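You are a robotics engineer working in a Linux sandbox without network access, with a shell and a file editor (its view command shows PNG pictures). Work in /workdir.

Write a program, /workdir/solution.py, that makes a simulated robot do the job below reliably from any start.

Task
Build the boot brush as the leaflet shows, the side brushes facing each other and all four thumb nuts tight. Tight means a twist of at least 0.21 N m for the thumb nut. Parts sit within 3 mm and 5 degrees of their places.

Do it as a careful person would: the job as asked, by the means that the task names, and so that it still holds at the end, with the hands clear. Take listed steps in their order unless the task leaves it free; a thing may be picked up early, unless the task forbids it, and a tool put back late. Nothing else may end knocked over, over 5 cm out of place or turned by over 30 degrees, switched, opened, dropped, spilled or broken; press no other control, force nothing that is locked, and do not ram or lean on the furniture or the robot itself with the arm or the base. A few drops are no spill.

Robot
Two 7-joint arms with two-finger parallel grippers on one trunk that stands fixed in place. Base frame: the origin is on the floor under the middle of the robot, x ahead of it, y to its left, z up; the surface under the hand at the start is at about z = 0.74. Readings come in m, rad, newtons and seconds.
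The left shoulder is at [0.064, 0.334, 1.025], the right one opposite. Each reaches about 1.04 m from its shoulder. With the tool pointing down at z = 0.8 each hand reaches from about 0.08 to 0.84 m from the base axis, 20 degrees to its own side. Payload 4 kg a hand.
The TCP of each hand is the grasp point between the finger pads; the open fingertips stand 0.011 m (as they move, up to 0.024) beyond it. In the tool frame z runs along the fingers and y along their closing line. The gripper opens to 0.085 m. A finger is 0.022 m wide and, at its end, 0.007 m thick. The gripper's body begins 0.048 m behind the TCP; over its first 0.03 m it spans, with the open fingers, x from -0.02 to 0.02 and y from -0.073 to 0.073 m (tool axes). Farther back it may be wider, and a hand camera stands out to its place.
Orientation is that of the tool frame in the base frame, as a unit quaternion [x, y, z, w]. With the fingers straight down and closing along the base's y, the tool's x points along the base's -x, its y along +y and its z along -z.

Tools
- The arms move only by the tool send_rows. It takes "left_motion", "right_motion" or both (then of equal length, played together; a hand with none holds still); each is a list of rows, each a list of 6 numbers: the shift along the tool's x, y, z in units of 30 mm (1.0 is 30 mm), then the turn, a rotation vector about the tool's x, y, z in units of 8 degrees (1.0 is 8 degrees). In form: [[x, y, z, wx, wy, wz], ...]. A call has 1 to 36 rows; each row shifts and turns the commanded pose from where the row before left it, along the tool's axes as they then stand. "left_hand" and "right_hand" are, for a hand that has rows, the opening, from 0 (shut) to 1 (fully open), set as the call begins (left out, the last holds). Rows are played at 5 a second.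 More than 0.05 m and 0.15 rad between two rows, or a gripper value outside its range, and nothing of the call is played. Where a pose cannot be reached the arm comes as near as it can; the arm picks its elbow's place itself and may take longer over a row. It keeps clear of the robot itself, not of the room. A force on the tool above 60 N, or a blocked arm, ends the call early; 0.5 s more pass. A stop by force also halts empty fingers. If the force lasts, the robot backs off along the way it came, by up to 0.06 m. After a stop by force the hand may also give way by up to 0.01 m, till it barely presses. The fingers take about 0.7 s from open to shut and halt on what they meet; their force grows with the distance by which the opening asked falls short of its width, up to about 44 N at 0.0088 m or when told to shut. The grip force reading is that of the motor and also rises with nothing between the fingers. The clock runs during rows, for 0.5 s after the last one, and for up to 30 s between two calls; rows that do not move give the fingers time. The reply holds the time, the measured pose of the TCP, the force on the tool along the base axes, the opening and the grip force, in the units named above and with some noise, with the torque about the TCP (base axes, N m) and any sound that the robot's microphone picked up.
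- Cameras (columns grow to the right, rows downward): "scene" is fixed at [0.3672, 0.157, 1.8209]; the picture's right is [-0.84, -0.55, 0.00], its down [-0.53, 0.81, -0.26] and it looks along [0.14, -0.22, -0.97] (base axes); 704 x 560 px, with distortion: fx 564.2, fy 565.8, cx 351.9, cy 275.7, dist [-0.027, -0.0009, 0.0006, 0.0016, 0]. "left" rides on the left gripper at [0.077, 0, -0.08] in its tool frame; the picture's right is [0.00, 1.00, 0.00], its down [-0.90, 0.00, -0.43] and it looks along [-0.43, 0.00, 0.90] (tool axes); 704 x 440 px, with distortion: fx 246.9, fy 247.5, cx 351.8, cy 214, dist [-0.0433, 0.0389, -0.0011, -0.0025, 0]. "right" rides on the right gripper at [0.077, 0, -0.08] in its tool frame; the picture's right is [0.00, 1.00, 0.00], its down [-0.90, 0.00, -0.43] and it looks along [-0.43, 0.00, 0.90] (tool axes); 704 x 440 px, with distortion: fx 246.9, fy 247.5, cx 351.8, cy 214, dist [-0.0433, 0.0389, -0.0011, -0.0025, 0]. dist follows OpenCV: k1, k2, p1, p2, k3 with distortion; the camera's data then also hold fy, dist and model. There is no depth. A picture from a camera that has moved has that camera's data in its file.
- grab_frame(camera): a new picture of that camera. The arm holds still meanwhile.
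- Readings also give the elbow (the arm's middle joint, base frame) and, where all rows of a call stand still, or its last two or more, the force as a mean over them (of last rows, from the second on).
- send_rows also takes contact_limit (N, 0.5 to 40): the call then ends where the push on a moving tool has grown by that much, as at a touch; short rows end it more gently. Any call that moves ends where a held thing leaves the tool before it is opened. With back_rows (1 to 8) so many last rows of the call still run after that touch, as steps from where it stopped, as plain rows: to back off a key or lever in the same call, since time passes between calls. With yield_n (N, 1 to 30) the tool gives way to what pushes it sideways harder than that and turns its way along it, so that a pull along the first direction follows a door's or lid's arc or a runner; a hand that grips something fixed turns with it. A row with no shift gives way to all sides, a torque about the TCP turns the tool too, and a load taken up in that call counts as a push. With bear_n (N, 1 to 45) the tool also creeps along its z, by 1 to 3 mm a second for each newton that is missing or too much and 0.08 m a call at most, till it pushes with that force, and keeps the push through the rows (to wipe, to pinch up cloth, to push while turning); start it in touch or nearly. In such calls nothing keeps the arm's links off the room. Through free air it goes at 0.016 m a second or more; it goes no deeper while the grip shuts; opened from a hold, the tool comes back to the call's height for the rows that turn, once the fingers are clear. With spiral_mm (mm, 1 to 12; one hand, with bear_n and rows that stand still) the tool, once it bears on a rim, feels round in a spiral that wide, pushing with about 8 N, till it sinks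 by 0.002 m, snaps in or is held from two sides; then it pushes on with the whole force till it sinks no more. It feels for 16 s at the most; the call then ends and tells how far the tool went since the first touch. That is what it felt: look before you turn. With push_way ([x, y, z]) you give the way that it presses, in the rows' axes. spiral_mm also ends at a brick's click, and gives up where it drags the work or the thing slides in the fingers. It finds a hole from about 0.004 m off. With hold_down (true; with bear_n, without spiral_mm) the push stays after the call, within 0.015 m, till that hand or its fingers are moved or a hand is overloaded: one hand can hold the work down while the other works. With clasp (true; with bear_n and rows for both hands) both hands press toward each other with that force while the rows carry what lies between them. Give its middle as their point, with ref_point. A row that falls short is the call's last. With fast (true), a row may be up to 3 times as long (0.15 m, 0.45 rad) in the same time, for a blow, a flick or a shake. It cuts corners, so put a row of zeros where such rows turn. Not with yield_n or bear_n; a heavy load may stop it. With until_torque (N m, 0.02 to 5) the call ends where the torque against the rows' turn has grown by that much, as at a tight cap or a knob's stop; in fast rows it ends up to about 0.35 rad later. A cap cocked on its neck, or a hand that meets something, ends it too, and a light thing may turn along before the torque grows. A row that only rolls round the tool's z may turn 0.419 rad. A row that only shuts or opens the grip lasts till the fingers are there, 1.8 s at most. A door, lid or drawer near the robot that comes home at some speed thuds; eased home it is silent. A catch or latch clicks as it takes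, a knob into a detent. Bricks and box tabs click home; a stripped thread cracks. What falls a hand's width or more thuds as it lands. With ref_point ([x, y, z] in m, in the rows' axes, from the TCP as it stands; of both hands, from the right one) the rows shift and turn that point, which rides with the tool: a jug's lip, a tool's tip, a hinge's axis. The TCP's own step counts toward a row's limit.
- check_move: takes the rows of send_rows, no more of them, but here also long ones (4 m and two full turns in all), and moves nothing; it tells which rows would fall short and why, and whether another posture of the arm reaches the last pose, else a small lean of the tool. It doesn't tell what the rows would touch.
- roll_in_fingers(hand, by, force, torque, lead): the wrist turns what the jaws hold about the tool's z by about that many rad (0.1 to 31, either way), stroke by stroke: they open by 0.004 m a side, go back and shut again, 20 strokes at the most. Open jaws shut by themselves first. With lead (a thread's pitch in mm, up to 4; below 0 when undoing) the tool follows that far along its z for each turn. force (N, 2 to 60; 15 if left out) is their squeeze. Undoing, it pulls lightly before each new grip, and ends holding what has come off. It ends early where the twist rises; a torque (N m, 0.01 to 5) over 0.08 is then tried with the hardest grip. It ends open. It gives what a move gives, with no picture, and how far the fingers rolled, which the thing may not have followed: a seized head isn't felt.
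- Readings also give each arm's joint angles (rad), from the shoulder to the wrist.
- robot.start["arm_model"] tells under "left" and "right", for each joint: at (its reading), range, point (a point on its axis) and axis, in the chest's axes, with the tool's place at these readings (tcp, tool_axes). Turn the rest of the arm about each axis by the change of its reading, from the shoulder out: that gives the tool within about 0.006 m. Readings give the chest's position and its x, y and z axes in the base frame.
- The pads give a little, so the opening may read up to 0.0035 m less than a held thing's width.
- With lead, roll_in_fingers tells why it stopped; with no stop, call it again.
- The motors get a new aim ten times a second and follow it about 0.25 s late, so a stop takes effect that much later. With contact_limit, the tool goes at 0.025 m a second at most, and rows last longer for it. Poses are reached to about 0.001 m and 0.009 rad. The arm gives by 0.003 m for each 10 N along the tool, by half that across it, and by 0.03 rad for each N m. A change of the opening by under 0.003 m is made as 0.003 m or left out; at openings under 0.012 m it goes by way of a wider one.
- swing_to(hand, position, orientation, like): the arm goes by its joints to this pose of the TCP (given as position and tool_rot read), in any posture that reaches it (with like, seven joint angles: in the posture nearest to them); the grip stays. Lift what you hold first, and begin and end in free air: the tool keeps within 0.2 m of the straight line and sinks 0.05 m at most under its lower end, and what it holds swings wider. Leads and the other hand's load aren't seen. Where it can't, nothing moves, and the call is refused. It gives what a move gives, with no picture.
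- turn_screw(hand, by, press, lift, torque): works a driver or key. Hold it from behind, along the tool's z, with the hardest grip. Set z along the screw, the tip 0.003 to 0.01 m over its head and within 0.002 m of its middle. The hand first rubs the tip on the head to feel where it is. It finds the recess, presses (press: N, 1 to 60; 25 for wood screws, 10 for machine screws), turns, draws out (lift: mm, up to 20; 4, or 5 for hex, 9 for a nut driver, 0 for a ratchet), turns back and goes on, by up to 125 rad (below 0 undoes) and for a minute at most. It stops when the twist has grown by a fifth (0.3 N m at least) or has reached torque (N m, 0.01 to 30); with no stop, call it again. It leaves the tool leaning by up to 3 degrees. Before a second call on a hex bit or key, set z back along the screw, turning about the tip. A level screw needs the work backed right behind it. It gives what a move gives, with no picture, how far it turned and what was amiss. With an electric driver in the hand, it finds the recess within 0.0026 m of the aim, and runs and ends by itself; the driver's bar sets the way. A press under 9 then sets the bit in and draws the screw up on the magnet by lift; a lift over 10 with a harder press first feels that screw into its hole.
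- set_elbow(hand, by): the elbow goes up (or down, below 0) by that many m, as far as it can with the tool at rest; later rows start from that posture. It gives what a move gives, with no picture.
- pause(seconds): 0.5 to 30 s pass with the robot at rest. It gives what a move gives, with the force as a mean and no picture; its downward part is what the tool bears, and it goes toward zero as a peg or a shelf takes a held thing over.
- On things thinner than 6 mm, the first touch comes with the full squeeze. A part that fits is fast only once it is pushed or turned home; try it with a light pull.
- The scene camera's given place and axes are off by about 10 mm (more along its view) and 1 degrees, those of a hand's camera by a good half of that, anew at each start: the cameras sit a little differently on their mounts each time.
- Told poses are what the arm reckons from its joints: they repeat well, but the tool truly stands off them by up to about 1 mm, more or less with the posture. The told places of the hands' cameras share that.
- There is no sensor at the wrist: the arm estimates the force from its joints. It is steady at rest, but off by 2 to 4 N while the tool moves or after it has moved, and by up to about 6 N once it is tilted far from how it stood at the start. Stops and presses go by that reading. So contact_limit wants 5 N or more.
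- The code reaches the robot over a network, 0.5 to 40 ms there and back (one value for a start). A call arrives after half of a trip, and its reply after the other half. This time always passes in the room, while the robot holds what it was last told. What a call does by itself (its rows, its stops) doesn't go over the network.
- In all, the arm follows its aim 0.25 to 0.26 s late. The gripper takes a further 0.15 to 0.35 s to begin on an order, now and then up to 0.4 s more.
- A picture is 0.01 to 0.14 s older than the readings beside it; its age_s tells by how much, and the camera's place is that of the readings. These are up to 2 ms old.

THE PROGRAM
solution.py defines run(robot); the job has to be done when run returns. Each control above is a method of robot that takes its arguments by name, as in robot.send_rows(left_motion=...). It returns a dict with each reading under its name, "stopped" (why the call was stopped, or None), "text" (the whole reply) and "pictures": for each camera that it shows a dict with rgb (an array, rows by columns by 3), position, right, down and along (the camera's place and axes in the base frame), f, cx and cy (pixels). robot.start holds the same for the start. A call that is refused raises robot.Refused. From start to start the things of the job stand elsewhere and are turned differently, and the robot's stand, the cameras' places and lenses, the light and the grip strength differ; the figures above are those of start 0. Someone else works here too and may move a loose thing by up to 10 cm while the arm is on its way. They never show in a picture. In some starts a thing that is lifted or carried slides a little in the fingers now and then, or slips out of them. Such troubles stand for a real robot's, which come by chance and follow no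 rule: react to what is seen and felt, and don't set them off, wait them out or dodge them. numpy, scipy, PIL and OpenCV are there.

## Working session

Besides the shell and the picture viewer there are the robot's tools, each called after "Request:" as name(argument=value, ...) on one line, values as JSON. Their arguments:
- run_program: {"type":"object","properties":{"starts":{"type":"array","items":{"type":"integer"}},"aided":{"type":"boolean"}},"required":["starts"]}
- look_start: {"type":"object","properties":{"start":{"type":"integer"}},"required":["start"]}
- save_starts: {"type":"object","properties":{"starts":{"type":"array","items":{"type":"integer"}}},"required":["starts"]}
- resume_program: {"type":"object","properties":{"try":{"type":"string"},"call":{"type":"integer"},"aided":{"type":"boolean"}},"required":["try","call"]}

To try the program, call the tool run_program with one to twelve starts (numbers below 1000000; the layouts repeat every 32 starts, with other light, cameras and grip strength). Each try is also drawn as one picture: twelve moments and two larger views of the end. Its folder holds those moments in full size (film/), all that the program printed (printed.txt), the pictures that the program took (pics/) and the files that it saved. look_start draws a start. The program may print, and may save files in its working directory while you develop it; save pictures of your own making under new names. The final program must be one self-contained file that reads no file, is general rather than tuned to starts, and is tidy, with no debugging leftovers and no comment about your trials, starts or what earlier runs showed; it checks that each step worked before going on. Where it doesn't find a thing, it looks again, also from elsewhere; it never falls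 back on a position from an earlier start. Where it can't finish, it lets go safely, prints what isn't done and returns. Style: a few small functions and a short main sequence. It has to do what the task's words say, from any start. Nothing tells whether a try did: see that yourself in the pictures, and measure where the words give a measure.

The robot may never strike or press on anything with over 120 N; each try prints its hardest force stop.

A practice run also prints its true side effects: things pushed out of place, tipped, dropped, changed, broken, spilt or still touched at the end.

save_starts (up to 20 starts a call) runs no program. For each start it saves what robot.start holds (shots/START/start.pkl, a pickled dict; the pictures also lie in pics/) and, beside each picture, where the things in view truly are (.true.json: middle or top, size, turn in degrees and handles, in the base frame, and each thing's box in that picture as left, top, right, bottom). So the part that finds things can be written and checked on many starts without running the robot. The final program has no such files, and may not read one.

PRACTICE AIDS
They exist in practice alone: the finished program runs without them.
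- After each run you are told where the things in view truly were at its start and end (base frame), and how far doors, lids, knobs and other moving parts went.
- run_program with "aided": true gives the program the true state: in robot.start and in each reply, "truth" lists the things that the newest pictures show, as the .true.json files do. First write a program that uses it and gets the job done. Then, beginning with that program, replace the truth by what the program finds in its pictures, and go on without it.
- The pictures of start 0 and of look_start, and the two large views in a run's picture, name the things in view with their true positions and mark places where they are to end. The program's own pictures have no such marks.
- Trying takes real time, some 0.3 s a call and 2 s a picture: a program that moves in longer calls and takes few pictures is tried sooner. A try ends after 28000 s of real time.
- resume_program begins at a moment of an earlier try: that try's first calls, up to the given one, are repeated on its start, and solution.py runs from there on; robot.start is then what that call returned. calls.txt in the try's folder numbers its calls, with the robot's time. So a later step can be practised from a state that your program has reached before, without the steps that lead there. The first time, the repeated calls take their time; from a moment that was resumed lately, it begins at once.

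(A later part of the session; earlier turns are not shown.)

```bash
cd /workdir; cat dev/src/40_arm.py dev/src/50_plan.py
```

```text
# ---------------------------------------------------------------- arms

UPPER_ARM, FOREARM, WRIST_TO_TCP = 0.4208, 0.3144, 0.3095
REACH = 0.727
FULL_OPENING = 0.085
CARRY_LEVEL = TABLE + 116 * MM
WIDE_GAP, PICK_GAP, PLACE_GAP = 14 * MM, 8 * MM, 4 * MM
STILL = [0.0] * 6


def leaning(tools):
    """How far tools stand off the downward direction."""
    return np.arccos(np.clip(-tools[..., 2, 2], -1, 1))


def lean_of(tool):
    """The rotation vector that leans a tool from straight down to how it stands."""
    return unit(np.cross((0, 0, -1), tool[:3, 2])) * leaning(tool)


def yaw_of(tool):
    return heading(pose(turn=-lean_of(tool)) @ tool @ DOWN)


def tool_at(position, yaw, lean=(0, 0, 0)):
    return pose(position, lean) @ spin(yaw) @ DOWN


class Hand:
    """One arm with its gripper and its camera."""

    def __init__(self, robot, side):
        self.robot, self.side, self.reading = robot, side, robot.start
        self.sign = 1 if side == "left" else -1
        point = robot.start["arm_model"][side]["point"]
        self.shoulder = np.add(robot.start["chest position"], (*point[0][:2], point[1][2]))
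        self.mount = CAMERA
        self.load = None                                # the part that it holds, with its pose in the tool's frame
        self.lost = None                                # the part that it let slip, where it was held last
        self.skyline = np.full(GRID, CARRY_LEVEL)       # the heights at which it passes over everything

    def read(self, name):
        return np.array(self.reading[f"{self.side}_{name}"])

    @property
    def pose(self):
        return pose(self.read("position"), Rotation.from_quat(self.read("tool_rot")).as_rotvec())

    @property
    def width(self):
        return float(self.read("width"))

    def posture(self, tools):
        """For tool poses, with the elbow up: the wrist's distance from the shoulder, its bend and its roll."""
        along, across = tools[..., :3, 2], tools[..., :3, 0]
        wrist = tools[..., :3, 3] - WRIST_TO_TCP * along - self.shoulder
        distance, outward = norm(wrist, axis=-1, keepdims=True), unit(wrist)
        upward = unit((0, 0, 1) - outward * outward[..., 2:])
        cosine = np.clip((distance ** 2 + FOREARM ** 2 - UPPER_ARM ** 2) / (2 * distance * FOREARM), -1, 1)
        forearm = outward * cosine - upward * np.sqrt(1 - cosine ** 2)
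        roll = np.arctan2((forearm * np.cross(along, across)).sum(-1), (forearm * across).sum(-1))
        return distance[..., 0], np.arccos(np.clip((forearm * along).sum(-1), -1, 1)), -self.sign * roll

    def reaches(self, tools):
        """Which of these tool poses the arm takes with room left in its joints."""
        distance, bend, roll = self.posture(tools)
        ahead = tools[..., 0, 3] - WRIST_TO_TCP * tools[..., 0, 2]
        return ((0.32 < distance) & (distance < REACH) & (ahead > 0.27) & (0.4 < bend) & (bend < 1.85)
                & (-2.4 < roll) & (roll < 2.9) & (self.sign * tools[..., 1, 3] > -0.3))

    def strain(self, tools):
        """A small cost for tool poses near the ends of the arm's reach and of the wrist's roll."""
        distance, _, roll = self.posture(tools)
        return 8 * np.maximum(distance - 0.69, 0) + 0.02 * (roll - 0.3) ** 2

    def within_reach(self, tool):
        """The tool pose, drawn in toward the shoulder on its level if it is too far."""
        wrist = tool[:3, 3] - WRIST_TO_TCP * tool[:3, 2] - self.shoulder
        excess = norm(wrist[:2]) - np.sqrt(max(REACH ** 2 - wrist[2] ** 2, 0.01))
        return pose((*(-max(excess, 0) * unit(wrist[:2])), 0)) @ tool

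    def rolled(self, tool, roll):
        """The tool pose, turned about its own z to this angle of the last joint."""
        return tool @ spin(self.sign * (roll - self.posture(tool)[2]))

    def send(self, rows, width=None, **options):
        """Plays the rows and tells why they were stopped, if they were."""
        if width is not None:
            options[f"{self.side}_hand"] = float(np.clip(width / FULL_OPENING, 0, 1))
        for first in range(0, len(rows), 36):
            self.reading = self.robot.send_rows(**{f"{self.side}_motion": rows[first:first + 36]}, **options)
            if self.reading["stopped"]:
                break
        stopped = self.reading["stopped"]
        if self.load and stopped:
            self.reading = self.robot.pause(seconds=0.8)
        if self.load and self.width < 2 * MM:
            self.lost, self.load = carried(self.pose, [self.load])[0], None
            raise Setback(f"the {self.lost.kind.name} slipped out of the fingers")
        return stopped

    def rows(self, waypoints, stride=40 * MM):
        """Rows that lead in straight lines from where the tool is through the waypoints."""
        rows, here = [], self.pose
        for target in waypoints:
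            shift, turn = target[:3, 3] - here[:3, 3], turn_of(inv(here) @ target)
            count = int(max(1, np.ceil(norm(shift) / stride), np.ceil(norm(turn) / 0.14)))
            for _ in range(count):
                local = here[:3, :3].T @ shift / count
                rows.append([*map(float, local / (30 * MM)), *map(float, turn / count / (8 * DEG))])
                here = here @ pose(local, turn / count)
        return rows

    def move(self, *waypoints, stride=40 * MM, width=None, **options):
        return self.send(self.rows(waypoints, stride) + [STILL], width, **options)

    def grip(self, width):
        self.send([STILL] * 5, width)

    def headroom(self, tool):
        """How far the tool has to rise from this pose for the hand and its load to pass over everything."""
        points = hand_points(self.width if self.load else 0)
        if self.load:
            points = np.r_[points, apply(self.load.pose, self.load.kind.corners)]
        points = apply(tool, points)
        return max((self.skyline[cells(points)] - points[:, 2]).max(), 0)

    def aloft(self, tool):
        return self.within_reach(raised(tool, self.headroom(tool)))

    def route(self, target):
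        """Waypoints to the target: up, across with the wrist rolling the way that it can, and down."""
        ends = [self.aloft(self.pose), self.aloft(target)]
        wrists = [tool[:3, 3] - WRIST_TO_TCP * tool[:3, 2] for tool in ends]
        bearings = [np.arctan2(*(wrist - self.shoulder)[1::-1]) for wrist in wrists]
        expected = bearings[1] - bearings[0] - self.sign * (self.posture(ends[1])[2] - self.read("joint angles")[6])
        turn = expected + wrap(yaw_of(ends[1]) - yaw_of(ends[0]) - expected)
        leans = [lean_of(tool) for tool in ends]
        count = int(1 + max(norm(ends[1][:3, 3] - ends[0][:3, 3]) / (36 * MM), (abs(turn) + norm(leans[1] - leans[0])) / 0.135))
        across = []
        for share in np.arange(1, count) / count:
            tool = tool_at((0, 0, 0), yaw_of(ends[0]) + share * turn, leans[0] + share * (leans[1] - leans[0]))
            tool[:3, 3] = wrists[0] + share * (wrists[1] - wrists[0]) + WRIST_TO_TCP * tool[:3, 2]
            tool[2, 3] = ends[0][2, 3] + share * (ends[1][2, 3] - ends[0][2, 3])
            across.append(self.aloft(tool))
        return [ends[0], *across, ends[1], target]

    def travel(self, target, width=None):
        """Goes to the target through free air."""
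        for _ in range(2):
            beside = is_near(raised(self.pose, target[2, 3] - self.pose[2, 3]), target, 8 * MM, 5 * DEG)
            stopped = self.move(*([target] if beside else self.route(target)), stride=(25 if self.load else 40) * MM, width=width)
            if stopped:
                raise Setback(f"the {self.side} arm was stopped on its way: {stopped}")
            if is_near(self.pose, target, 4 * MM, 2 * DEG):
                return
        raise Setback(f"the {self.side} arm fell short of its goal")

    def settle(self, target):
        """Goes to a target close by, and again while it stands beside it, as the joints do not follow the smallest steps."""
        for _ in range(4):
            self.move(target)
            if norm(self.pose[:2, 3] - target[:2, 3]) < 0.5 * MM:
                break

    def rise(self):
        self.move(self.aloft(raised(self.pose, 20 * MM)))

    def park(self):
        """Goes aside, and into the posture with the elbow up that all plans reckon with."""
        berth = self.rolled(tool_at((0.48, self.sign * 0.53, 1.05), 0), 0.3)
        if not is_near(self.pose, berth, 30 * MM, np.pi):
            self.move(*self.route(berth))
        joints = self.read("joint angles")
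        if joints[1] < 0.1 or abs(joints[2]) > 1.5 or not is_near(self.pose, berth, 30 * MM, np.pi):
            self.reading = self.robot.swing_to(hand=self.side, position=berth[:3, 3].tolist(),
                                               orientation=Rotation.from_matrix(berth[:3, :3]).as_quat().tolist(),
                                               like=[self.sign * 0.45, 0.45, 0, 1.4, 0, 1.3, 0.3])

    def seize(self, kind, grip, tool, width, gap):
        """Shuts the fingers on the part that has this grip at this tool pose, or opens them again if it is not there."""
        self.grip(0)
        if abs(self.width - width) < 2.5 * MM:
            self.load = Thing(kind, pose((inv(self.pose) @ tool)[:3, 3] * (1, 0, 1)) @ inv(grip))
        else:
            self.grip(max(width, self.width) + 2 * gap)

    def release(self, gap=PLACE_GAP):
        self.load = None
        self.grip(self.width + 2 * gap)

    def look(self):
        return View(self, self.robot.grab_frame(camera=self.side)["pictures"][self.side])


# ---------------------------------------------------------------- planning

LEANS = np.array([-55, -45, -35, -25, -15, 0, 15, 25, 35, 45, 55]) * DEG
SLEWS = np.array([0, -8, 8, -16, 16]) * DEG
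SKEWS = np.array([-12, 12, -24, 24]) * DEG
LIFT = 50 * MM
BACK = pose((0, 0, -100 * MM))


class Room:
    """The room that a hand has among the obstacles, which are given as a map of heights."""

    def __init__(self, heights):
        self.maps = [widened(heights, margin * MM) for margin in (2, 6, 12)]

    def tightness(self, tools, points):
        """For each tool pose: 0 with ample room, more the closer the points come to something, infinite if they touch."""
        if len(tools) > 200:
            return np.concatenate([self.tightness(half, points) for half in np.array_split(tools, 2)])
        placed = points @ tools[:, :3, :3].transpose(0, 2, 1) + tools[:, None, :3, 3]
        index = cells(placed)
        touch, close, near = ((placed[..., 2] < heights[index] + 1.5 * MM).any(1) for heights in self.maps)
        return np.where(touch, np.inf, 0.5 * close + 0.15 * near)


@lru_cache
def upright_grips(kind):
    """The tool's poses, in a part's frame, in which the hand may take it as it stands and fit it, and what each costs."""
    own = widened(heights_of([Thing(kind, pose((0.5, 0, TABLE)))]), 0)
    grips, costs = [], []
    for offset, lean, flip in product(kind.grip_offsets, LEANS, (0, np.pi)):
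        height = kind.tip_height * MM + 7 * MM * np.cos(lean) + 11 * MM * abs(np.sin(lean))
        grip = tool_at((offset * MM, np.mean(kind.sides) * MM, height), flip, (0, lean, 0))
        grip = grip @ pose((0, 0, 7 * MM - fingertip(kind.width)))
        points = apply(pose((0.5, 0, TABLE)) @ grip, hand_points(kind.width + 2 * PICK_GAP))
        if (points[:, 2] > own[cells(points)] + MM).all():
            grips.append(grip)
            costs.append(lean ** 2 + 0.3 * abs(lean) + 0.01 * abs(offset))
    return np.array(grips), np.array(costs)


def pads_on(axis, low, high):
    """Poses of the tool's axes, with their origin 7 mm short of the fingertips, all over a piece that is squeezed along this axis."""
    across, middle = 3 - axis, (low + high) / 2
    for angle, station in product(np.arange(32) * np.pi / 16, np.linspace(low[0] - 3 * MM, high[0] + 3 * MM, 7)):
        frame = pose(turn=((axis - 1) * np.pi / 2, 0, 0)) @ pose(turn=(0, angle, 0))
        flush = (high - middle)[across] - abs(frame[across, [0, 2]]) @ (11 * MM, 7 * MM)
        for aside in [0] + [side * (flush - inset * MM) for side, inset in product((-1, 1), (-4, 0, 3, 9))]:
            yield pose((station, *middle[1:]) + aside * np.eye(3)[across]) @ frame


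@lru_cache
def rough_grips(kind, bite):
    """All fair grips on one piece of a part: the tool's poses, their costs, which of them can stand it upright, and the width."""
    axis, (low, high) = bite[0], np.transpose(bite[1:]) * MM
    width = high[axis] - low[axis]
    face = lattice(*(np.where(np.arange(3) == axis, (low + high) / 2, end) for end in (low, high)), 2 * MM)
    ample = np.prod(np.minimum(np.delete(21 * MM / (high - low), axis), 1))
    grips, costs = [], []
    for pad in pads_on(axis, low, high):
        x, _, z = apply(inv(pad), face).T
        overlap = np.mean((abs(x) < 11 * MM) & (-23 * MM < z) & (z < 5 * MM)) / ample
        x, _, z = apply(inv(pad), kind.skin).T
        if overlap > 0.45 and (z > np.where(abs(x) < 24 * MM, -30 * MM, -50 * MM)).all():
            grips += [pad @ spin(flip) @ pose((0, 0, 7 * MM - fingertip(width))) for flip in (0, np.pi)]
            costs += [2 * max(1 - overlap, 0) + 8 * norm(kind.middle - pad[:3, 3])] * 2
    grips = np.array(grips)
    lowest = (grips[:, 2, :3] @ hand_points(width).T).min(1) + grips[:, 2, 3]
    standing = (axis == 1) & (leaning(grips) < 57 * DEG) & (lowest > kind.corners[:, 2].min() + 2.5 * MM)
    return grips, costs + np.where(standing, leaning(grips) ** 2, 3.5), standing, width


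def partner_grips(kind, grip, width):
    """The grips by which the other hand may take a part over from this grip and stand it upright, the best first."""
    def clear(others, points):
        placed = (points @ (inv(grip) @ others)[:, :3, :3].transpose(0, 2, 1) + (inv(grip) @ others)[:, None, :3, 3]).reshape(-1, 3)
        return np.all([solid.gaps(placed).reshape(len(others), -1).min(1) > 3.5 * MM for solid in solids], axis=0)

    solids = fingers(width) + fingers(width + 2 * PICK_GAP) + HAND_BODY
    grips, costs, standing, _ = rough_grips(kind, kind.bites[0])
    steep = standing & (leaning(grips) < 25 * DEG)
    others = np.array([spin(turn) @ other for other in grips[steep][costs[steep].argsort()]
                       for turn in ([0] if kind.period else [0, np.pi / 2])])
    others = others[clear(others, np.concatenate([solid.corners for solid in fingers(kind.width)]))]
    points = np.r_[hand_points(kind.width), hand_points(kind.width + 2 * PICK_GAP)]
    return (other for other in others[:60] if clear(other[None], points)[0])


def best_tools(hand, tools, points, room, rise, extra=0):
    """From each row of tool poses: the one that suits this hand best, and what it costs."""
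    turning = 3 - (tools[..., :3, :3] * hand.pose[:3, :3]).sum((-1, -2))
    costs = np.where(hand.reaches(tools) & hand.reaches(raised(tools, rise)), hand.strain(tools) + extra + 0.02 * turning, np.inf)
    costs[costs < np.inf] += room.tightness(tools[costs < np.inf], points)
    return tools[np.arange(len(tools)), costs.argmin(1)], costs.min(1)


@dataclass
class Plan:
    hand: Hand
    part: Thing
    grip: np.ndarray            # the tool in the part's frame
    pick: np.ndarray            # the tool as it takes the part
    width: float
    gap: float                  # between each open finger and the part
    cost: float
    goal: np.ndarray = None     # the part on its seat; None if it is only to be stood on the table

    @property
    def hover(self):
        """The tool before it goes down round the part, which it does along the pads' faces."""
        closing = self.pick[:3, 1]
        return pose(LIFT * unit((0, 0, 1) - closing[2] * closing)) @ self.pick


def cheapest(plans):
    return min((plan for plan in plans if plan and plan.cost < np.inf), key=lambda plan: plan.cost, default=None)


def plan_seat(hand, kind, grips, room, goal):
    """For each grip: that one of the poses like the goal to which this hand brings the part best, and what it costs."""
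    tools, costs = best_tools(hand, kind.alike(goal)[None] @ grips[:, None], hand_points(kind.width + 2 * PLACE_GAP), room,
                              (kind.entry + 11) * MM)
    return tools @ inv(grips), np.where(leaning(grips) < kind.most_lean * DEG, costs, np.inf)


def plan_upright(hand, part, room, goal):
    """The best way for this hand to take an upright part, and fit it if there is a goal."""
    kind, (grips, costs) = part.kind, upright_grips(part.kind)
    slews = SLEWS[abs(SLEWS) <= kind.most_slew * DEG]
    tips = grips @ pose((0, 0, fingertip(kind.width) - 7 * MM))
    slewed = np.array([[nudged(grip, (0, 0, 0, 0, 0, slew), pose(tip[:3, 3])) for slew in slews] for tip, grip in zip(tips, grips)])
    frames = kind.alike(part.pose)
    picks, taking = best_tools(hand, (frames[None, :, None] @ slewed[:, None]).reshape(len(grips), -1, 4, 4),
                               hand_points(kind.width + 2 * PICK_GAP), room, LIFT, np.tile(6 * abs(slews), len(frames)))
    goals, placing = ([None] * len(grips), 0) if goal is None else plan_seat(hand, kind, grips, room, goal)
    return cheapest(Plan(hand, part, grip, pick, kind.width, PICK_GAP, cost, goal)
                    for grip, pick, cost, goal in zip(grips, picks, costs + taking + placing, goals))


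def plan_rough(hand, part, rooms, gaps=(PICK_GAP, PLACE_GAP)):
    """The best way for this hand to take a part, however it lies, at best so that it or the other hand can stand it upright."""
    kind, options = part.kind, []
    ways_up = [part.pose, kind.turned_over(part.pose)] if kind.reversible else [part.pose]
    for bite, gap in product(kind.bites, gaps):
        grips, costs, standing, width = rough_grips(kind, bite)
        tools = np.concatenate([kind.alike(frame)[:12:2] if bite[0] == 1 else [frame] for frame in ways_up])[None] @ grips[:, None]
        lean, tilt = leaning(tools), abs(tools[..., 2, 1])
        extra = np.where((lean < 58 * DEG) & (tilt < 0.75), 1 + lean ** 2 + 3 * tilt + 1.5 * (gap < PICK_GAP), np.inf)
        points = np.r_[hand_points(width + 2 * gap), hand_points(width) - (0, 0, 2 * MM)]
        picks, taking = best_tools(hand, tools, points[points[:, 2] > -130 * MM], rooms[0], LIFT, extra)
        options += [(Plan(hand, part, grip, pick, width, gap, cost), stands)
                    for grip, pick, cost, stands in zip(grips, picks, costs + taking, standing) if cost < np.inf]
    options.sort(key=lambda option: option[0].cost)
    options = [(plan, stands) for plan, stands in options[:30] + options[30::1 + len(options) // 30]
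               if all(room.tightness(np.array([plan.pick, plan.hover]), hand_points(plan.width + 2 * plan.gap)).max() < np.inf
                      for room in rooms)]
    for plan, stands in options:
        if stands or next(partner_grips(kind, plan.grip, plan.width), None) is not None:
            return plan
    return cheapest(replace(plan, cost=plan.cost + 2) for plan, _ in options)


def plan_askew(hand, part, room):
    """The best way to take a part that cannot be taken squarely: with wide open fingers, which turn or roll it as they close."""
    rooms, plans = (room, Room(heights_of([part]))), []
    for skew, axis in product(SKEWS, (np.array([0, 0, 1]), part.pose[:3, 0])):
        turned = Thing(part.kind, nudged(part.pose, np.r_[0, 0, 0, skew * axis], pose(part.middle)))
        if plan := plan_rough(hand, turned, rooms, [WIDE_GAP]):
            plans.append(replace(plan, part=part, cost=plan.cost + 4 + 8 * abs(skew)))
    return cheapest(plans)


def plan_for(hand, part, room, goal=None):
    """The best way for this hand to take the part to the goal, or, without one, to stand it on the table; None if there is none."""
    plan = plan_upright(hand, part, room, goal) if part.upright else None
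    return plan if plan or goal is not None else plan_rough(hand, part, [room]) or plan_askew(hand, part, room)


def plan_slide(hands, part, room, way):
    """The hand that can slide a part farthest along this way, and its poses there, with the shut fingers on top of the part."""
    if not part.kind.period:    # a round part is swept along from behind
        way = [*np.outer((-26 * MM, -13 * MM), unit(sum(way[:3]))), *way]
    tools = np.array([tool_at((0, 0, 0), yaw * DEG, apply(spin(side * DEG), (lean * DEG, 0, 0)))
                      for yaw, side, lean in product(range(0, 360, 30), range(0, 360, 30), (1, 20, 40, 55))])
    tools[:, :2, 3] = part.middle[:2] - fingertip(0) * tools[:, :2, 2]
    tools[:, 2, 3] = part.top - (tools[:, 2, :3] @ hand_points(0).T).min(1)
    paths = np.array([pose(shift) @ tools for shift in way])
    clear = np.array([room.tightness(step, hand_points(0)) < np.inf for step in paths])
    lengths = np.array([np.cumprod(clear & hand.reaches(paths) & hand.reaches(raised(paths, 15 * MM)), axis=0).sum(0) for hand in hands])
    side, best = np.unravel_index((lengths - leaning(tools)).argmax(), lengths.shape)
    if lengths[side, best] < 4:
        raise Setback(f"no hand can get at the {part.kind.name}")
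    return hands[side], paths[:lengths[side, best], best]


def plan_meeting(giver, taker):
    """The held part's pose in the air and the taker's grip on it, such that each hand comes from its own side; or None."""
    kind, grip, options = giver.load.kind, inv(giver.load.pose), []
    for rank, other in enumerate(islice(partner_grips(kind, grip, giver.width), 30)):
        across = Rotation.align_vectors([(0, -giver.sign, 0)], [unit(grip[:3, 2] - other[:3, 2])])[0].as_rotvec()
        frames = np.array([pose((x, 0, 0.92), (0, angle, 0)) @ pose(turn=across) @ pose(-kind.middle)
                           for x, angle in product((0.5, 0.6), np.arange(24) * np.pi / 12)])
        costs = 0.02 * rank
        for hand, tools in ((giver, frames @ grip), (taker, frames @ other)):
            costs = costs + np.where(hand.reaches(tools) & hand.reaches(tools @ BACK), hand.strain(tools) + tools[:, 2, 2], np.inf)
        options.append((costs.min(), frames[costs.argmin()], other))
    cost, frame, other = min(options, key=lambda option: option[0], default=(np.inf, None, None))
    return (raised(frame, max(giver.headroom(frame @ grip), taker.headroom(frame @ other))), other) if cost < np.inf else None
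```

```bash
cd /workdir; cat dev/src/60_bench.py dev/src/10_geometry.py
```

```text
# ---------------------------------------------------------------- the bench

LOOKOUTS = [(0.5, 0.3, 0), (0.7, 0.3, 25), (0.45, 0.05, 0), (0.62, 0.05, 25), (0.42, 0.55, 0), (0.65, 0.55, 25)]


class Bench:
    """The two hands, and what is known of the things on the table."""

    def __init__(self, robot):
        self.hands = [Hand(robot, "left"), Hand(robot, "right")]
        self.base = None
        self.fitted = {}                        # by the numbers of their seats: the parts, with their poses in the base's frame
        self.loose = []
        self.strays = []                        # parts that have to be found again, where they were known last
        self.table = np.zeros(GRID, bool)
        self.foreign = heights_of([])           # of what is no part of the job

    def things(self, but=None):
        return [self.base] + carried(self.base.pose, self.fitted.values()) + [thing for thing in self.loose if thing is not but]

    def heights(self, but=None):
        return np.maximum(self.foreign, heights_of(self.things(but)))

    def missing(self):
        """The kinds of which not all are accounted for, the most striking first."""
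        known = [thing.kind for thing in self.things() + self.strays + [hand.load for hand in self.hands] if thing]
        return [kind for kind in (SIDE, SOLE, BLOCK if BAR in known else RACK, NUT, SPACER) if known.count(kind) < kind.count]

    def lift_out(self, part):
        """Takes a loose part off the list, and gives it; of the mud bar, its block stays."""
        self.loose.remove(part)
        if part.kind is not RACK:
            return part
        self.loose.append(Thing(BLOCK, part.pose))
        return Thing(BAR, part.pose)

    def other(self, hand):
        return self.hands[hand is self.hands[0]]

    def call(self, hand):
        """Makes room for this hand."""
        if self.base:
            hand.skyline = self.other(hand).skyline = widened(np.maximum(self.heights() + 8 * MM, CARRY_LEVEL), 40 * MM)
        self.other(hand).park()

    def views_from(self, lookouts):
        for hand in self.hands:
            self.call(hand)
            for x, y, lean in lookouts:
                hand.travel(tool_at((x, hand.sign * y, 1.03), np.pi, (0, -lean * DEG, 0)), FULL_OPENING)
                yield hand.look()

    def views_round(self, place, height, rolls=(2.5, 1, -0.5, -2)):
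        """Pictures of a place from all sides, by the hand that is nearer."""
        hand = min(self.hands, key=lambda hand: norm(hand.shoulder[:2] - place[:2]))
        self.call(hand)
        above = hand.within_reach(tool_at((max(place[0], 0.42), place[1], TABLE + height), 0))
        for roll in rolls:
            hand.travel(hand.aloft(hand.rolled(above, roll) @ pose((30 * MM, 0, 0))), FULL_OPENING)
            yield hand.look()

    def survey(self):
        """Finds the base, calibrates both cameras on it and then finds everything else."""
        views, self.loose = [], []
        self.hands[0].park()
        for lookouts in (LOOKOUTS[:2], LOOKOUTS[2:4], LOOKOUTS[4:]):
            views += self.views_from(lookouts)
            if any(map(self.place_base, views)):
                break
        else:
            raise Setback("the base is nowhere to be seen")
        for hand in self.hands[::-1]:
            views += self.calibrate(hand)
        for kind, view in product(self.missing(), views):
            self.discover(view, kind)
        self.map_table(views)
        self.search()
        return True

    def place_base(self, view):
        """Finds the base in this picture: near where it was, else anywhere. Tells whether it is there."""
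        shape, frame, edges = assembly(self.fitted.values()), None, 0
        if self.base:
            frame, edges = fit_nearby(view, shape, self.base.pose, product((0, -6 * MM, 6 * MM), repeat=2), None, self.loose)
        if edges < 0.65:
            frame = find_base(view, shape, [self.base.middle] if self.base else [])
        if frame is not None:
            self.base = Thing(BASE, levelled(frame, TABLE))
        return frame is not None

    def seek_base(self):
        if not any(map(self.place_base, chain(self.views_round(self.base.middle, 0.2), self.views_from(LOOKOUTS)))):
            raise Setback("the base is nowhere to be seen")

    def calibrate(self, hand):
        """Finds where the camera truly sits on the hand, from pictures of the base with the wrist rolled round."""
        self.call(hand)
        above = hand.within_reach(tool_at((*self.base.middle[:2], TABLE + 0.17), 0))
        aside = hand.within_reach(pose((-0.03, hand.sign * 0.12, 0.03)) @ above)
        views = []
        for tool, roll in [(aside, 2.5), (above, 2.5), (above, 1), (above, -0.5), (above, -2), (aside, -2)]:
            hand.travel(hand.rolled(tool, roll))
            views.append(hand.look())
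        found = [(view, frame) for view, frame in zip(views, map(find_base, views)) if frame is not None]
        mount, frame, miss = fit_mount(*zip(*found)) if len(found) > 3 else (None, None, np.inf)
        if miss > 0.5:
            raise Setback(f"the {hand.side} camera could not be calibrated")
        hand.mount, self.base.pose = mount, frame
        return views

    def map_table(self, views):
        """Marks the table, and what hides it from all sides and is no part of the job."""
        places = np.c_[np.indices(GRID).reshape(2, -1).T * CELL + GRID_CORNER, np.full(np.prod(GRID), TABLE)]
        bare = opened(np.any([cv2.remap(view.without(), view.project(places).reshape(*GRID, 2).astype(np.float32), None,
                                        cv2.INTER_NEAREST) == BLUE for view in views], axis=0), 10 * MM)
        known = widened(heights_of(self.things()), 15 * MM) > TABLE + MM
        self.table = ~opened(~bare & ~known, 40 * MM)
        self.foreign = foreign_heights(opened((outline_of(bare) > 0) & ~bare & ~known, 25 * MM))

    def discover(self, view, kind):
        """Adds the upright things of this kind that the picture shows and that are not known yet."""
        for _ in range(kind.count):
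            others = self.things() + view.load
            middles = blobs(view, view.without(others), kind, TABLE + kind.middle[2]) if kind in self.missing() else []
            sightings = (sight(view, kind, middle, all_headings(kind), others) for middle in middles
                         if norm(middle - view.camera[:2, 3]) < 0.4)
            found = next((sighting for sighting in sightings if sighting.sure), None)
            if not found:
                return
            self.loose.append(Thing(kind, found.pose))
            self.foreign[widened(heights_of(self.loose[-1:]), 30 * MM) > TABLE + MM] = TABLE

    def observe(self, view):
        """Brings the things that stand on the table up to date with a picture."""
        for thing in [thing for thing in self.loose if thing.upright and thing.kind is not BAR]:
            others = self.things(but=thing) + view.load
            colour, seen, ground = likeness(view, view.without(others), thing.kind, thing.pose)
            if seen > 0.5 and norm(thing.middle[:2] - view.camera[:2, 3]) < 0.3:
                sighting = sight(view, thing.kind, thing.middle, [heading(thing.pose)], others, [thing.pose])
                if sighting.sure:
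                    thing.pose = sighting.pose
                elif colour < 0.1:
                    self.loose.remove(thing)
        for kind in self.missing():
            self.discover(view, kind)

    def traces(self, views):
        screen = widened(np.maximum(self.foreign, TABLE + 2 * MM * ~self.table), 10 * MM)
        return [Trace(view, self.things(), screen) for view in views]

    def track_down(self, stray, place):
        """Looks round this place for a part that may lie anyhow, even on a seat. Tells whether it is found."""
        kind, views = stray.kind, list(self.views_round(place, 0.15 + 0.25 * stray.kind.size[0]))
        seats = {number: self.base.pose @ seat for number, (wanted, seat) in enumerate(SEATS)
                 if wanted is kind and number not in self.fitted and all(earlier in self.fitted for earlier in range(number)
                                                                         if SEATS[earlier][0] is not kind)}
        racks = [thing.pose for thing in self.loose if kind is BAR and thing.kind is BLOCK]
        frame = locate(self.traces(views), kind, [stray.pose, *seats.values(), *racks], self.things())
        if frame is None:
            return False
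        self.strays.remove(stray)
        for number, seat in seats.items():
            if kind.coincides(frame, seat, 2.5 * MM, 4 * DEG):
                self.fitted[number] = Thing(*SEATS[number])
                return True
        self.loose.append(Thing(kind, frame))
        return True

    def search(self):
        """Looks from one place after another till everything is accounted for."""
        for stray in list(self.strays):
            self.track_down(stray, stray.middle)
        views = []
        for lookouts in (LOOKOUTS[:2], LOOKOUTS[2:4], LOOKOUTS[4:]):
            unseen = self.views_from(lookouts)
            while (self.missing() or self.strays) and (view := next(unseen, None)):
                self.observe(view)
                views.append(view)
        self.strays += [Thing(kind, np.eye(4)) for kind in self.missing() if kind not in (RACK, BLOCK)]
        for stray in list(self.strays):
            any(self.track_down(stray, place) for place in islice(likely_places(self.traces(views), stray.kind), 2))

    def clearance(self, but=None):
        """A map of how far each place is from the nearest thing or edge of the table."""
        return cv2.distanceTransform(np.uint8(self.table & (self.heights(but) < TABLE + MM)), cv2.DIST_L2, 5) * CELL

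    def free_places(self, kind):
        """Places on the table where a part has room all round, those near both shoulders first."""
        places = np.array(list(product(np.arange(0.36, 0.8, 0.02), np.arange(-0.6, 0.61, 0.02))))
        room = self.clearance()[cells(places)] - norm(kind.size[:2]) / 2
        costs = norm(places - (0.4, 0), axis=1) - 4 * np.minimum(room, 40 * MM)
        return [places[k] for k in np.argsort(costs) if room[k] > 10 * MM]

    def way_out(self, part):
        """The shifts that lead a part, step by step and round everything else, to the nearest handy place with room."""
        shifts = np.moveaxis(np.mgrid[-40:41, -40:41, :1][..., 0], 0, -1) * 10 * MM
        points = apply(part.pose, part.kind.skin) + shifts[:, :, None]
        room = self.clearance(but=part)[cells(points)].min(-1)
        sunk = np.where(self.table, self.heights(but=part), np.inf)[cells(points)] > points[..., 2] + 2 * MM
        handy = np.any([norm((part.middle + shifts - hand.shoulder)[..., :2], axis=-1) < 0.66 for hand in self.hands], axis=0)
        tolls = 1 + 2 * (room < 10 * MM) + 1000 * sunk.mean(-1)
        costs = np.where(handy & (room > 25 * MM) & (norm(shifts, axis=-1) > 30 * MM), 0, 1e6)
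        for _ in range(80):
            costs = np.minimum(costs, tolls + cv2.erode(costs, np.ones((3, 3))))
        way = [(40, 40)]
        while 0 < costs[way[-1]] < 1e6:
            way.append(min(product(*(range(max(k - 1, 0), min(k + 2, 81)) for k in way[-1])), key=costs.__getitem__))
        return [shifts[cell] for cell in way]

"""Builds the boot brush as its leaflet shows: sole brushes, mud bar, spacers, side brushes, thumb nuts.

Things are found by fitting their shapes to the hand cameras' pictures, after each camera has been
calibrated on the base plate. Poses are 4 x 4 matrices in metres; shapes are written in millimetres.
"""
from copy import copy
from dataclasses import dataclass, replace
from functools import lru_cache
from itertools import chain, islice, product

import cv2
import numpy as np
from scipy.ndimage import gaussian_filter
from scipy.spatial.transform import Rotation

MM = 0.001
DEG = np.pi / 180
TABLE = 0.74
inv = np.linalg.inv
norm = np.linalg.norm


class Setback(Exception):
    """A step did not work; it may be tried again after a new look."""


# ---------------------------------------------------------------- geometry

def pose(position=(0, 0, 0), turn=(0, 0, 0)):
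    """The pose with this position and this rotation vector."""
    matrix = np.eye(4)
    matrix[:3, :3] = cv2.Rodrigues(np.array(turn, float))[0]
    matrix[:3, 3] = position
    return matrix


def spin(angle):
    return pose(turn=(0, 0, angle))


def raised(frame, height):
    return pose((0, 0, height)) @ frame


def turn_of(frame):
    return Rotation.from_matrix(frame[:3, :3]).as_rotvec()


def heading(frame):
    return np.arctan2(frame[1, 0], frame[0, 0])


def slant(frame):
    """How far the frame's z axis stands off the upward direction."""
    return np.arccos(np.clip(frame[2, 2], -1, 1))


def levelled(frame, z):
    return pose((*frame[:2, 3], z)) @ spin(heading(frame))


def is_near(frame, other, distance, angle):
    return norm(frame[:3, 3] - other[:3, 3]) < distance and norm(turn_of(inv(frame) @ other)) < angle


def wrap(angle):
    return (angle + np.pi) % (2 * np.pi) - np.pi


def apply(frame, points):
    return np.asarray(points) @ frame[:3, :3].T + frame[:3, 3]


def unit(vectors):
    return vectors / np.maximum(norm(vectors, axis=-1, keepdims=True), 1e-12)


def lattice(low, high, pitch):
    """Points all through a box."""
    return np.array(list(product(*(np.linspace(a, b, int((b - a) / pitch) + 2) for a, b in zip(low, high)))))


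def nudged(frame, step, pivot):
    """The frame after a shift and a turn (six numbers) along the axes of the pivot."""
    return pivot @ pose(step[:3], step[3:]) @ inv(pivot) @ frame


DOWN = pose(turn=(0, np.pi, 0))
```

```bash
cd /workdir; cat dev/src/20_shapes.py dev/src/25_maps.py
```

```text
# ---------------------------------------------------------------- shapes

UNSEEN, BLUE, GREEN, WOOD, RUST, BLACK, WHITE, BRASS, STEEL, HOLE = range(10)


class Solid:
    """A convex upright prism of one colour. A HOLE is only the mouth of a bore, an UNSEEN one a line on an underside."""

    def __init__(self, outline, low, high, colour, sharp=True, creased=True):
        outline = np.asarray(outline, float)
        self.colour = colour
        bottom, top = (np.c_[outline, np.full(len(outline), z)] * MM for z in (low, high))
        self.corners = np.r_[bottom, top]
        up = np.array([0, 0, 1.0])
        sides = unit(np.cross(np.roll(top, -1, 0) - top, up))
        self.normals = np.r_[sides, [up, -up]]
        self.offsets = np.r_[(sides * top).sum(1), high * MM, -low * MM]
        self.edges = []
        for k in range(len(outline) if sharp else 0):
            following = (k + 1) % len(outline)
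            self.add_edge(top[k], top[following], sides[k], -up if colour == UNSEEN else up, creased)
            if high > low:
                self.add_edge(bottom[k], bottom[following], sides[k], -up, creased)
                self.add_edge(bottom[k], top[k], sides[k], sides[k - 1], crease=False)

    def add_edge(self, start, end, face, other_face, crease):
        """Samples an edge: point, direction, both faces' normals, colour, whether it shows as a crease."""
        length = norm(end - start)
        count = int(np.clip(length / (2.5 * MM), 1, 4 + length / (5 * MM)))
        for share in (np.arange(count) + 0.5) / count:
            self.edges.append(np.r_[start + share * (end - start), (end - start) / length,
                                    face, other_face, self.colour, crease])

    def moved(self, frame):
        other, turn = copy(self), frame[:3, :3].T
        other.corners, other.normals = apply(frame, self.corners), self.normals @ turn
        other.offsets = self.offsets + other.normals @ frame[:3, 3]
        other.edges = [np.r_[apply(frame, edge[:3]), (edge[3:12].reshape(3, 3) @ turn).ravel(), edge[12:]] for edge in self.edges]
        return other

    def gaps(self, points):
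        """How far each point lies outside this solid, at least."""
        return (points @ self.normals.T - self.offsets).max(1)

    def hides(self, points, eye):
        """Which of the points this solid hides from the eye."""
        depth = self.offsets - 0.2 * MM - points @ self.normals.T
        rate = (eye - points) @ self.normals.T
        crossing = depth / np.where(abs(rate) < 1e-12, 1e-12, rate)
        enter = np.where(rate < 0, crossing, 0).max(1)
        leave = np.where(rate >= 0, crossing, 1).min(1)
        return np.maximum(enter, 0) < np.minimum(leave, 1)


def box(xs, ys, zs, colour=BLACK, sharp=True, creased=True):
    (x0, x1), (y0, y1) = sorted(xs), sorted(ys)
    return Solid([(x0, y0), (x1, y0), (x1, y1), (x0, y1)], *zs, colour, sharp, creased)


def rod(x, y, diameter, zs, colour, sharp=True):
    angles = np.linspace(0, 2 * np.pi, 12 if diameter < 12 else 32, endpoint=False)
    radius = diameter / 2 / np.cos(angles[1] / 2)
    return Solid(np.c_[x + radius * np.cos(angles), y + radius * np.sin(angles)], *zs, colour, sharp)


def bore(x, y, diameter, z):
    return rod(x, y, diameter, (z, z), HOLE)


def ring_below(diameter):
    return rod(0, 0, diameter, (0, 0), UNSEEN)


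@dataclass(eq=False)
class Kind:
    """A kind of thing. Its frame lies under its middle, x along its length; the fingers close along y."""
    name: str
    solids: list
    colour: int                 # the colour that gives it away
    period: float               # it looks the same after this turn about z; 0 if it is round
    count: int = 1
    sides: tuple = (0, 0)       # y of the faces that the fingers take
    tip_height: float = 0       # of the fingertips over its underside
    grip_offsets: tuple = (0,)  # where along x it may be taken
    entry: float = 0            # how far it slides down its pins, posts or slots
    bites: tuple = ()           # pieces (axis, xs, ys, zs) that may be squeezed along that axis to pick it up anyhow
    reversible: bool = False    # whether it is the same upside down
    slack: float = 10           # how far above its seat it may seem to stop and yet be home
    most_lean: float = 56       # of the tool, in degrees, as it fits the part
    most_slew: float = 0        # by how many degrees the closing fingers may turn it
    rolls: tuple = (0,)         # the turns about x, in degrees, at which it stands on the table

    def __post_init__(self):
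        self.edges = np.array([edge for solid in self.solids for edge in solid.edges])
        self.corners = np.concatenate([solid.corners for solid in self.solids])
        self.skin = np.r_[self.corners, self.edges[:, :3]]
        self.middle = (self.corners.min(0) + self.corners.max(0)) / 2
        self.size = np.ptp(self.corners, axis=0)
        self.width = (self.sides[1] - self.sides[0]) * MM

    def resting(self, middle, angle, roll=0):
        """The pose in which it stands on the table, with its middle at this place and with this heading."""
        frame = spin(angle) @ pose(turn=(roll * DEG, 0, 0))
        frame[:3, 3] = *(middle[:2] - apply(frame, self.middle)[:2]), TABLE - apply(frame, self.corners)[:, 2].min()
        return frame

    def alike(self, frame):
        """The poses that cannot be told from this one."""
        return np.array([frame @ spin(angle) for angle in np.arange(0, 2 * np.pi - 0.01, self.period or 15 * DEG)])

    def turned_over(self, frame):
        """The pose with the other side up, and the first solid in the same place."""
        middle = self.solids[0].corners.mean(0)
        return frame @ pose(middle) @ DOWN @ pose(-middle)

    def coincides(self, frame, other, distance, angle):
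        """Whether it lies much the same in both poses."""
        offset = inv(frame) @ other
        twist = abs((heading(offset) + self.period / 2) % self.period - self.period / 2) if self.period else 0
        return norm(apply(offset, self.middle) - self.middle) < distance and max(slant(offset), twist) < angle


PLATE = 13.7
PINS = list(product((-62, 0, 62), (-36, 36)))
POSTS = list(product((-66.9, 53.1), (-100, 100)))
SLOT = -114
THREAD = 7.5     # a nut that is set on its post has this far to go

BASE = Kind("base", [box((-129.4, 92.7), (-124.5, 124.5), (0, 12.5), GREEN)]
            + [rod(x, y, 6.4, (22.8, 23.8), WHITE) for x, y in PINS]
            + [rod(x, y, 7.5, (PLATE, 88.5), GREEN) for x, y in POSTS]
            + [rod(x, y, 7.5, (88.5, 96.7), WHITE) for x, y in POSTS]
            + [rod(x, y, 6, (96.7, 101), WHITE) for x, y in POSTS]
            + [box((SLOT - 8.3, SLOT + 8.3), (58.1 * s, 77.6 * s), (PLATE, 41.3), GREEN) for s in (-1, 1)],
            GREEN, 2 * np.pi)
SOLE = Kind("sole brush", [box((-55, 55), (-18, 18), (0, 15), WOOD, creased=False)]
            + [box((-51, 51), (y - 2.9, y + 2.9), (15, 39), BLACK, sharp=False) for y in (-13.2, -4.4, 4.4, 13.2)],
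            BLACK, np.pi, 3, (-18, 18), 3, (0, -15, 15), 10,
            ((1, (-53, 53), (-18, 18), (0, 15)), (1, (-50, 50), (-16, 16), (19, 39)), (2, (-50, 50), (-16, 16), (0, 39))),
            slack=5.5, most_slew=8)
BAR = Kind("mud bar", [box((-70, 70), (-2, 2), (10, 52), STEEL, creased=False),
                       box((-69.1, 69.1), (-1.1, 1.1), (8, 8), UNSEEN, sharp=False), box((-69.1, 69.1), (-1.1, 1.1), (54, 54), STEEL)],
           STEEL, np.pi, 1, (-2, 2), 34, (0, -20, 20, -40, 40), 28,
           ((1, (-70, 70), (-2, 2), (8, 54)), (2, (-70, 70), (-2, 2), (8, 54))), reversible=True, most_slew=16)
BLOCK = Kind("bar block", [box((-40, 40), (-28, 28), (0, 8), WOOD), box((-40, 40), (-12, 12), (8, 26), WOOD)], WOOD, np.pi)
# The mud bar as it stands in its block.
RACK = replace(BAR, solids=BLOCK.solids + BAR.solids, colour=WOOD, reversible=False, bites=((1, (-70, 70), (-2, 2), (33, 54)),))
SPACER = Kind("spacer", [rod(0, 0, 22, (0.6, 34.4), WHITE), rod(0, 0, 20, (0, 0.6), WHITE, sharp=False), bore(0, 0, 8.7, 34.4)],
              WHITE, 0, 4, (-11, 11), 22, (0,), 87.3,
              ((1, (-4, 4), (-11, 11), (0, 35)), (2, (-7, 7), (-7, 7), (0, 35))), reversible=True)
SIDE = Kind("side brush", [box((-85, 85), (-13, 13), (0, 40), WOOD),
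                           box((-78, 78), (13, 42), (3, 37), RUST, sharp=False),
                           bore(-60, 0, 9.2, 40), bore(60, 0, 9.2, 40)],
            RUST, 2 * np.pi, 2, (-13, 42), 18, (0, -20, 20), 52.3,
            ((1, (-78, 78), (-13, 42), (3, 37)), (2, (-85, 85), (-13, 13), (0, 40))), reversible=True, most_slew=8, rolls=(0, -6))
NUT = Kind("thumb nut", [rod(0, 0, 29, (5.4, 16.5), BRASS), rod(0, 0, 16, (0, 5.4), BRASS, sharp=False), bore(0, 0, 8.6, 16.5),
                        ring_below(8.6), ring_below(16)],
           BRASS, 0, 4, (-15, 15), 4, (0,), 4.8,
           ((1, (-4, 4), (-15, 15), (5.4, 16.5)), (2, (-5.5, 5.5), (-5.5, 5.5), (0, 16.5))), slack=1.3, most_lean=1)


SEATS = ([(SOLE, pose((x * MM, 0, PLATE * MM)) @ spin(np.pi / 2)) for x in (0, -62, 62)]
         + [(BAR, pose((SLOT * MM, 0, (PLATE - 8) * MM)) @ spin(np.pi / 2))]
         + [(SPACER, pose(np.multiply((x, y, PLATE), MM))) for x, y in POSTS]
         + [(SIDE, pose(np.multiply((-6.9, y, PLATE + 35), MM)) @ spin(turn)) for y, turn in ((-100, 0), (100, np.pi))]
         + [(NUT, pose(np.multiply((x, y, PLATE + 75 + THREAD), MM))) for x, y in POSTS])


def fingertip(width):
    """How far the fingertips stand beyond the TCP at this opening."""
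    return np.sqrt((57.1 * MM) ** 2 - (width / 2 - 4.9 * MM) ** 2) - 31.8 * MM


def fingers(width):
    """The fingers and their links at this opening, as boxes in the tool frame."""
    half, tip = width / 2 / MM, fingertip(width) / MM
    solids = [box((-20, 20), (-half - 33, half + 33), (-78, -48), sharp=False)]
    for s in (-1, 1):
        solids += [box((-11, 11), (s * half, s * (half + 7.5)), (tip - 7, tip), sharp=False),
                   box((-11, 11), (s * half, s * (half + 13.5)), (tip - 38, tip - 7), sharp=False),
                   box((-18, 18), (s * half * 0.7, s * (half + 31)), (-48, tip - 39), sharp=False)]
    return solids


HAND_BODY = [box((-20, 20), (-72, 72), (-95, -62), sharp=False), rod(0, 0, 84, (-310, -98), BLACK, sharp=False),
             box((40, 100), (-18, 18), (-120, -80), sharp=False), box((-58, -30), (-18, 18), (-120, -82), sharp=False),
             box((35, 86), (-47, 47), (-172, -134), sharp=False)]


@lru_cache
def hand_points(width):
    """Points all over the hand at this opening, in the tool frame."""
    points = []
    for solid in fingers(width) + HAND_BODY:
        inner = lattice(solid.corners.min(0), solid.corners.max(0), 9 * MM)
        points.append(inner[abs(solid.gaps(inner)) < 3 * MM])
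    return np.concatenate(points)


@dataclass(eq=False)
class Thing:
    kind: Kind
    pose: np.ndarray

    @property
    def middle(self):
        return apply(self.pose, self.kind.middle)

    @property
    def foot(self):
        """How far its lowest point is over the table."""
        return apply(self.pose, self.kind.corners)[:, 2].min() - TABLE

    @property
    def top(self):
        return apply(self.pose, self.kind.corners)[:, 2].max()

    @property
    def upright(self):
        return slant(self.pose) < 7 * DEG and abs(self.foot) < MM


def assembly(parts):
    """The base with these parts on it, as one shape."""
    return replace(BASE, solids=BASE.solids + [solid.moved(part.pose) for part in parts for solid in part.kind.solids])


def carried(frame, things):
    """The things, whose poses are given in this frame, in the robot's frame."""
    return [Thing(thing.kind, frame @ thing.pose) for thing in things]



# ---------------------------------------------------------------- maps of the table

CELL = 2 * MM
GRID = (700, 900)
GRID_CORNER = np.array([0, -0.9])
TALLEST = 0.28


def cells(points):
    index = np.clip(((points[..., :2] - GRID_CORNER) / CELL).astype(np.int32), 0, np.subtract(GRID, 1))
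    return index[..., 0], index[..., 1]


def heights_of(things):
    """A map of how high these things stand."""
    heights = np.full(GRID, TABLE, np.float32)
    shapes = [apply(thing.pose, solid.corners) for thing in things for solid in thing.kind.solids]
    for corners in sorted(shapes, key=lambda corners: corners[:, 2].max()):
        cv2.fillConvexPoly(heights, cv2.convexHull(np.stack(cells(corners)[::-1], 1).astype(np.int32)), corners[:, 2].max())
    return heights


def foreign_heights(mask):
    """A map of how high what covers these cells may stand. The leaflet is the tallest, and leans back from its near edge."""
    depth = cv2.dilate(np.cumsum(mask, axis=0, dtype=np.float32) * CELL, np.ones((1, 41)))
    return TABLE + mask * np.minimum(30 * MM + 2 * depth, TALLEST)


def widened(heights, margin):
    size = 1 + 2 * round(margin / CELL)
    return cv2.dilate(heights, cv2.getStructuringElement(cv2.MORPH_ELLIPSE, (size, size)))


def opened(mask, margin):
    """The mask without what is narrower than twice the margin."""
    return widened(1 - widened((~mask).astype(np.uint8), margin), margin) > 0
```

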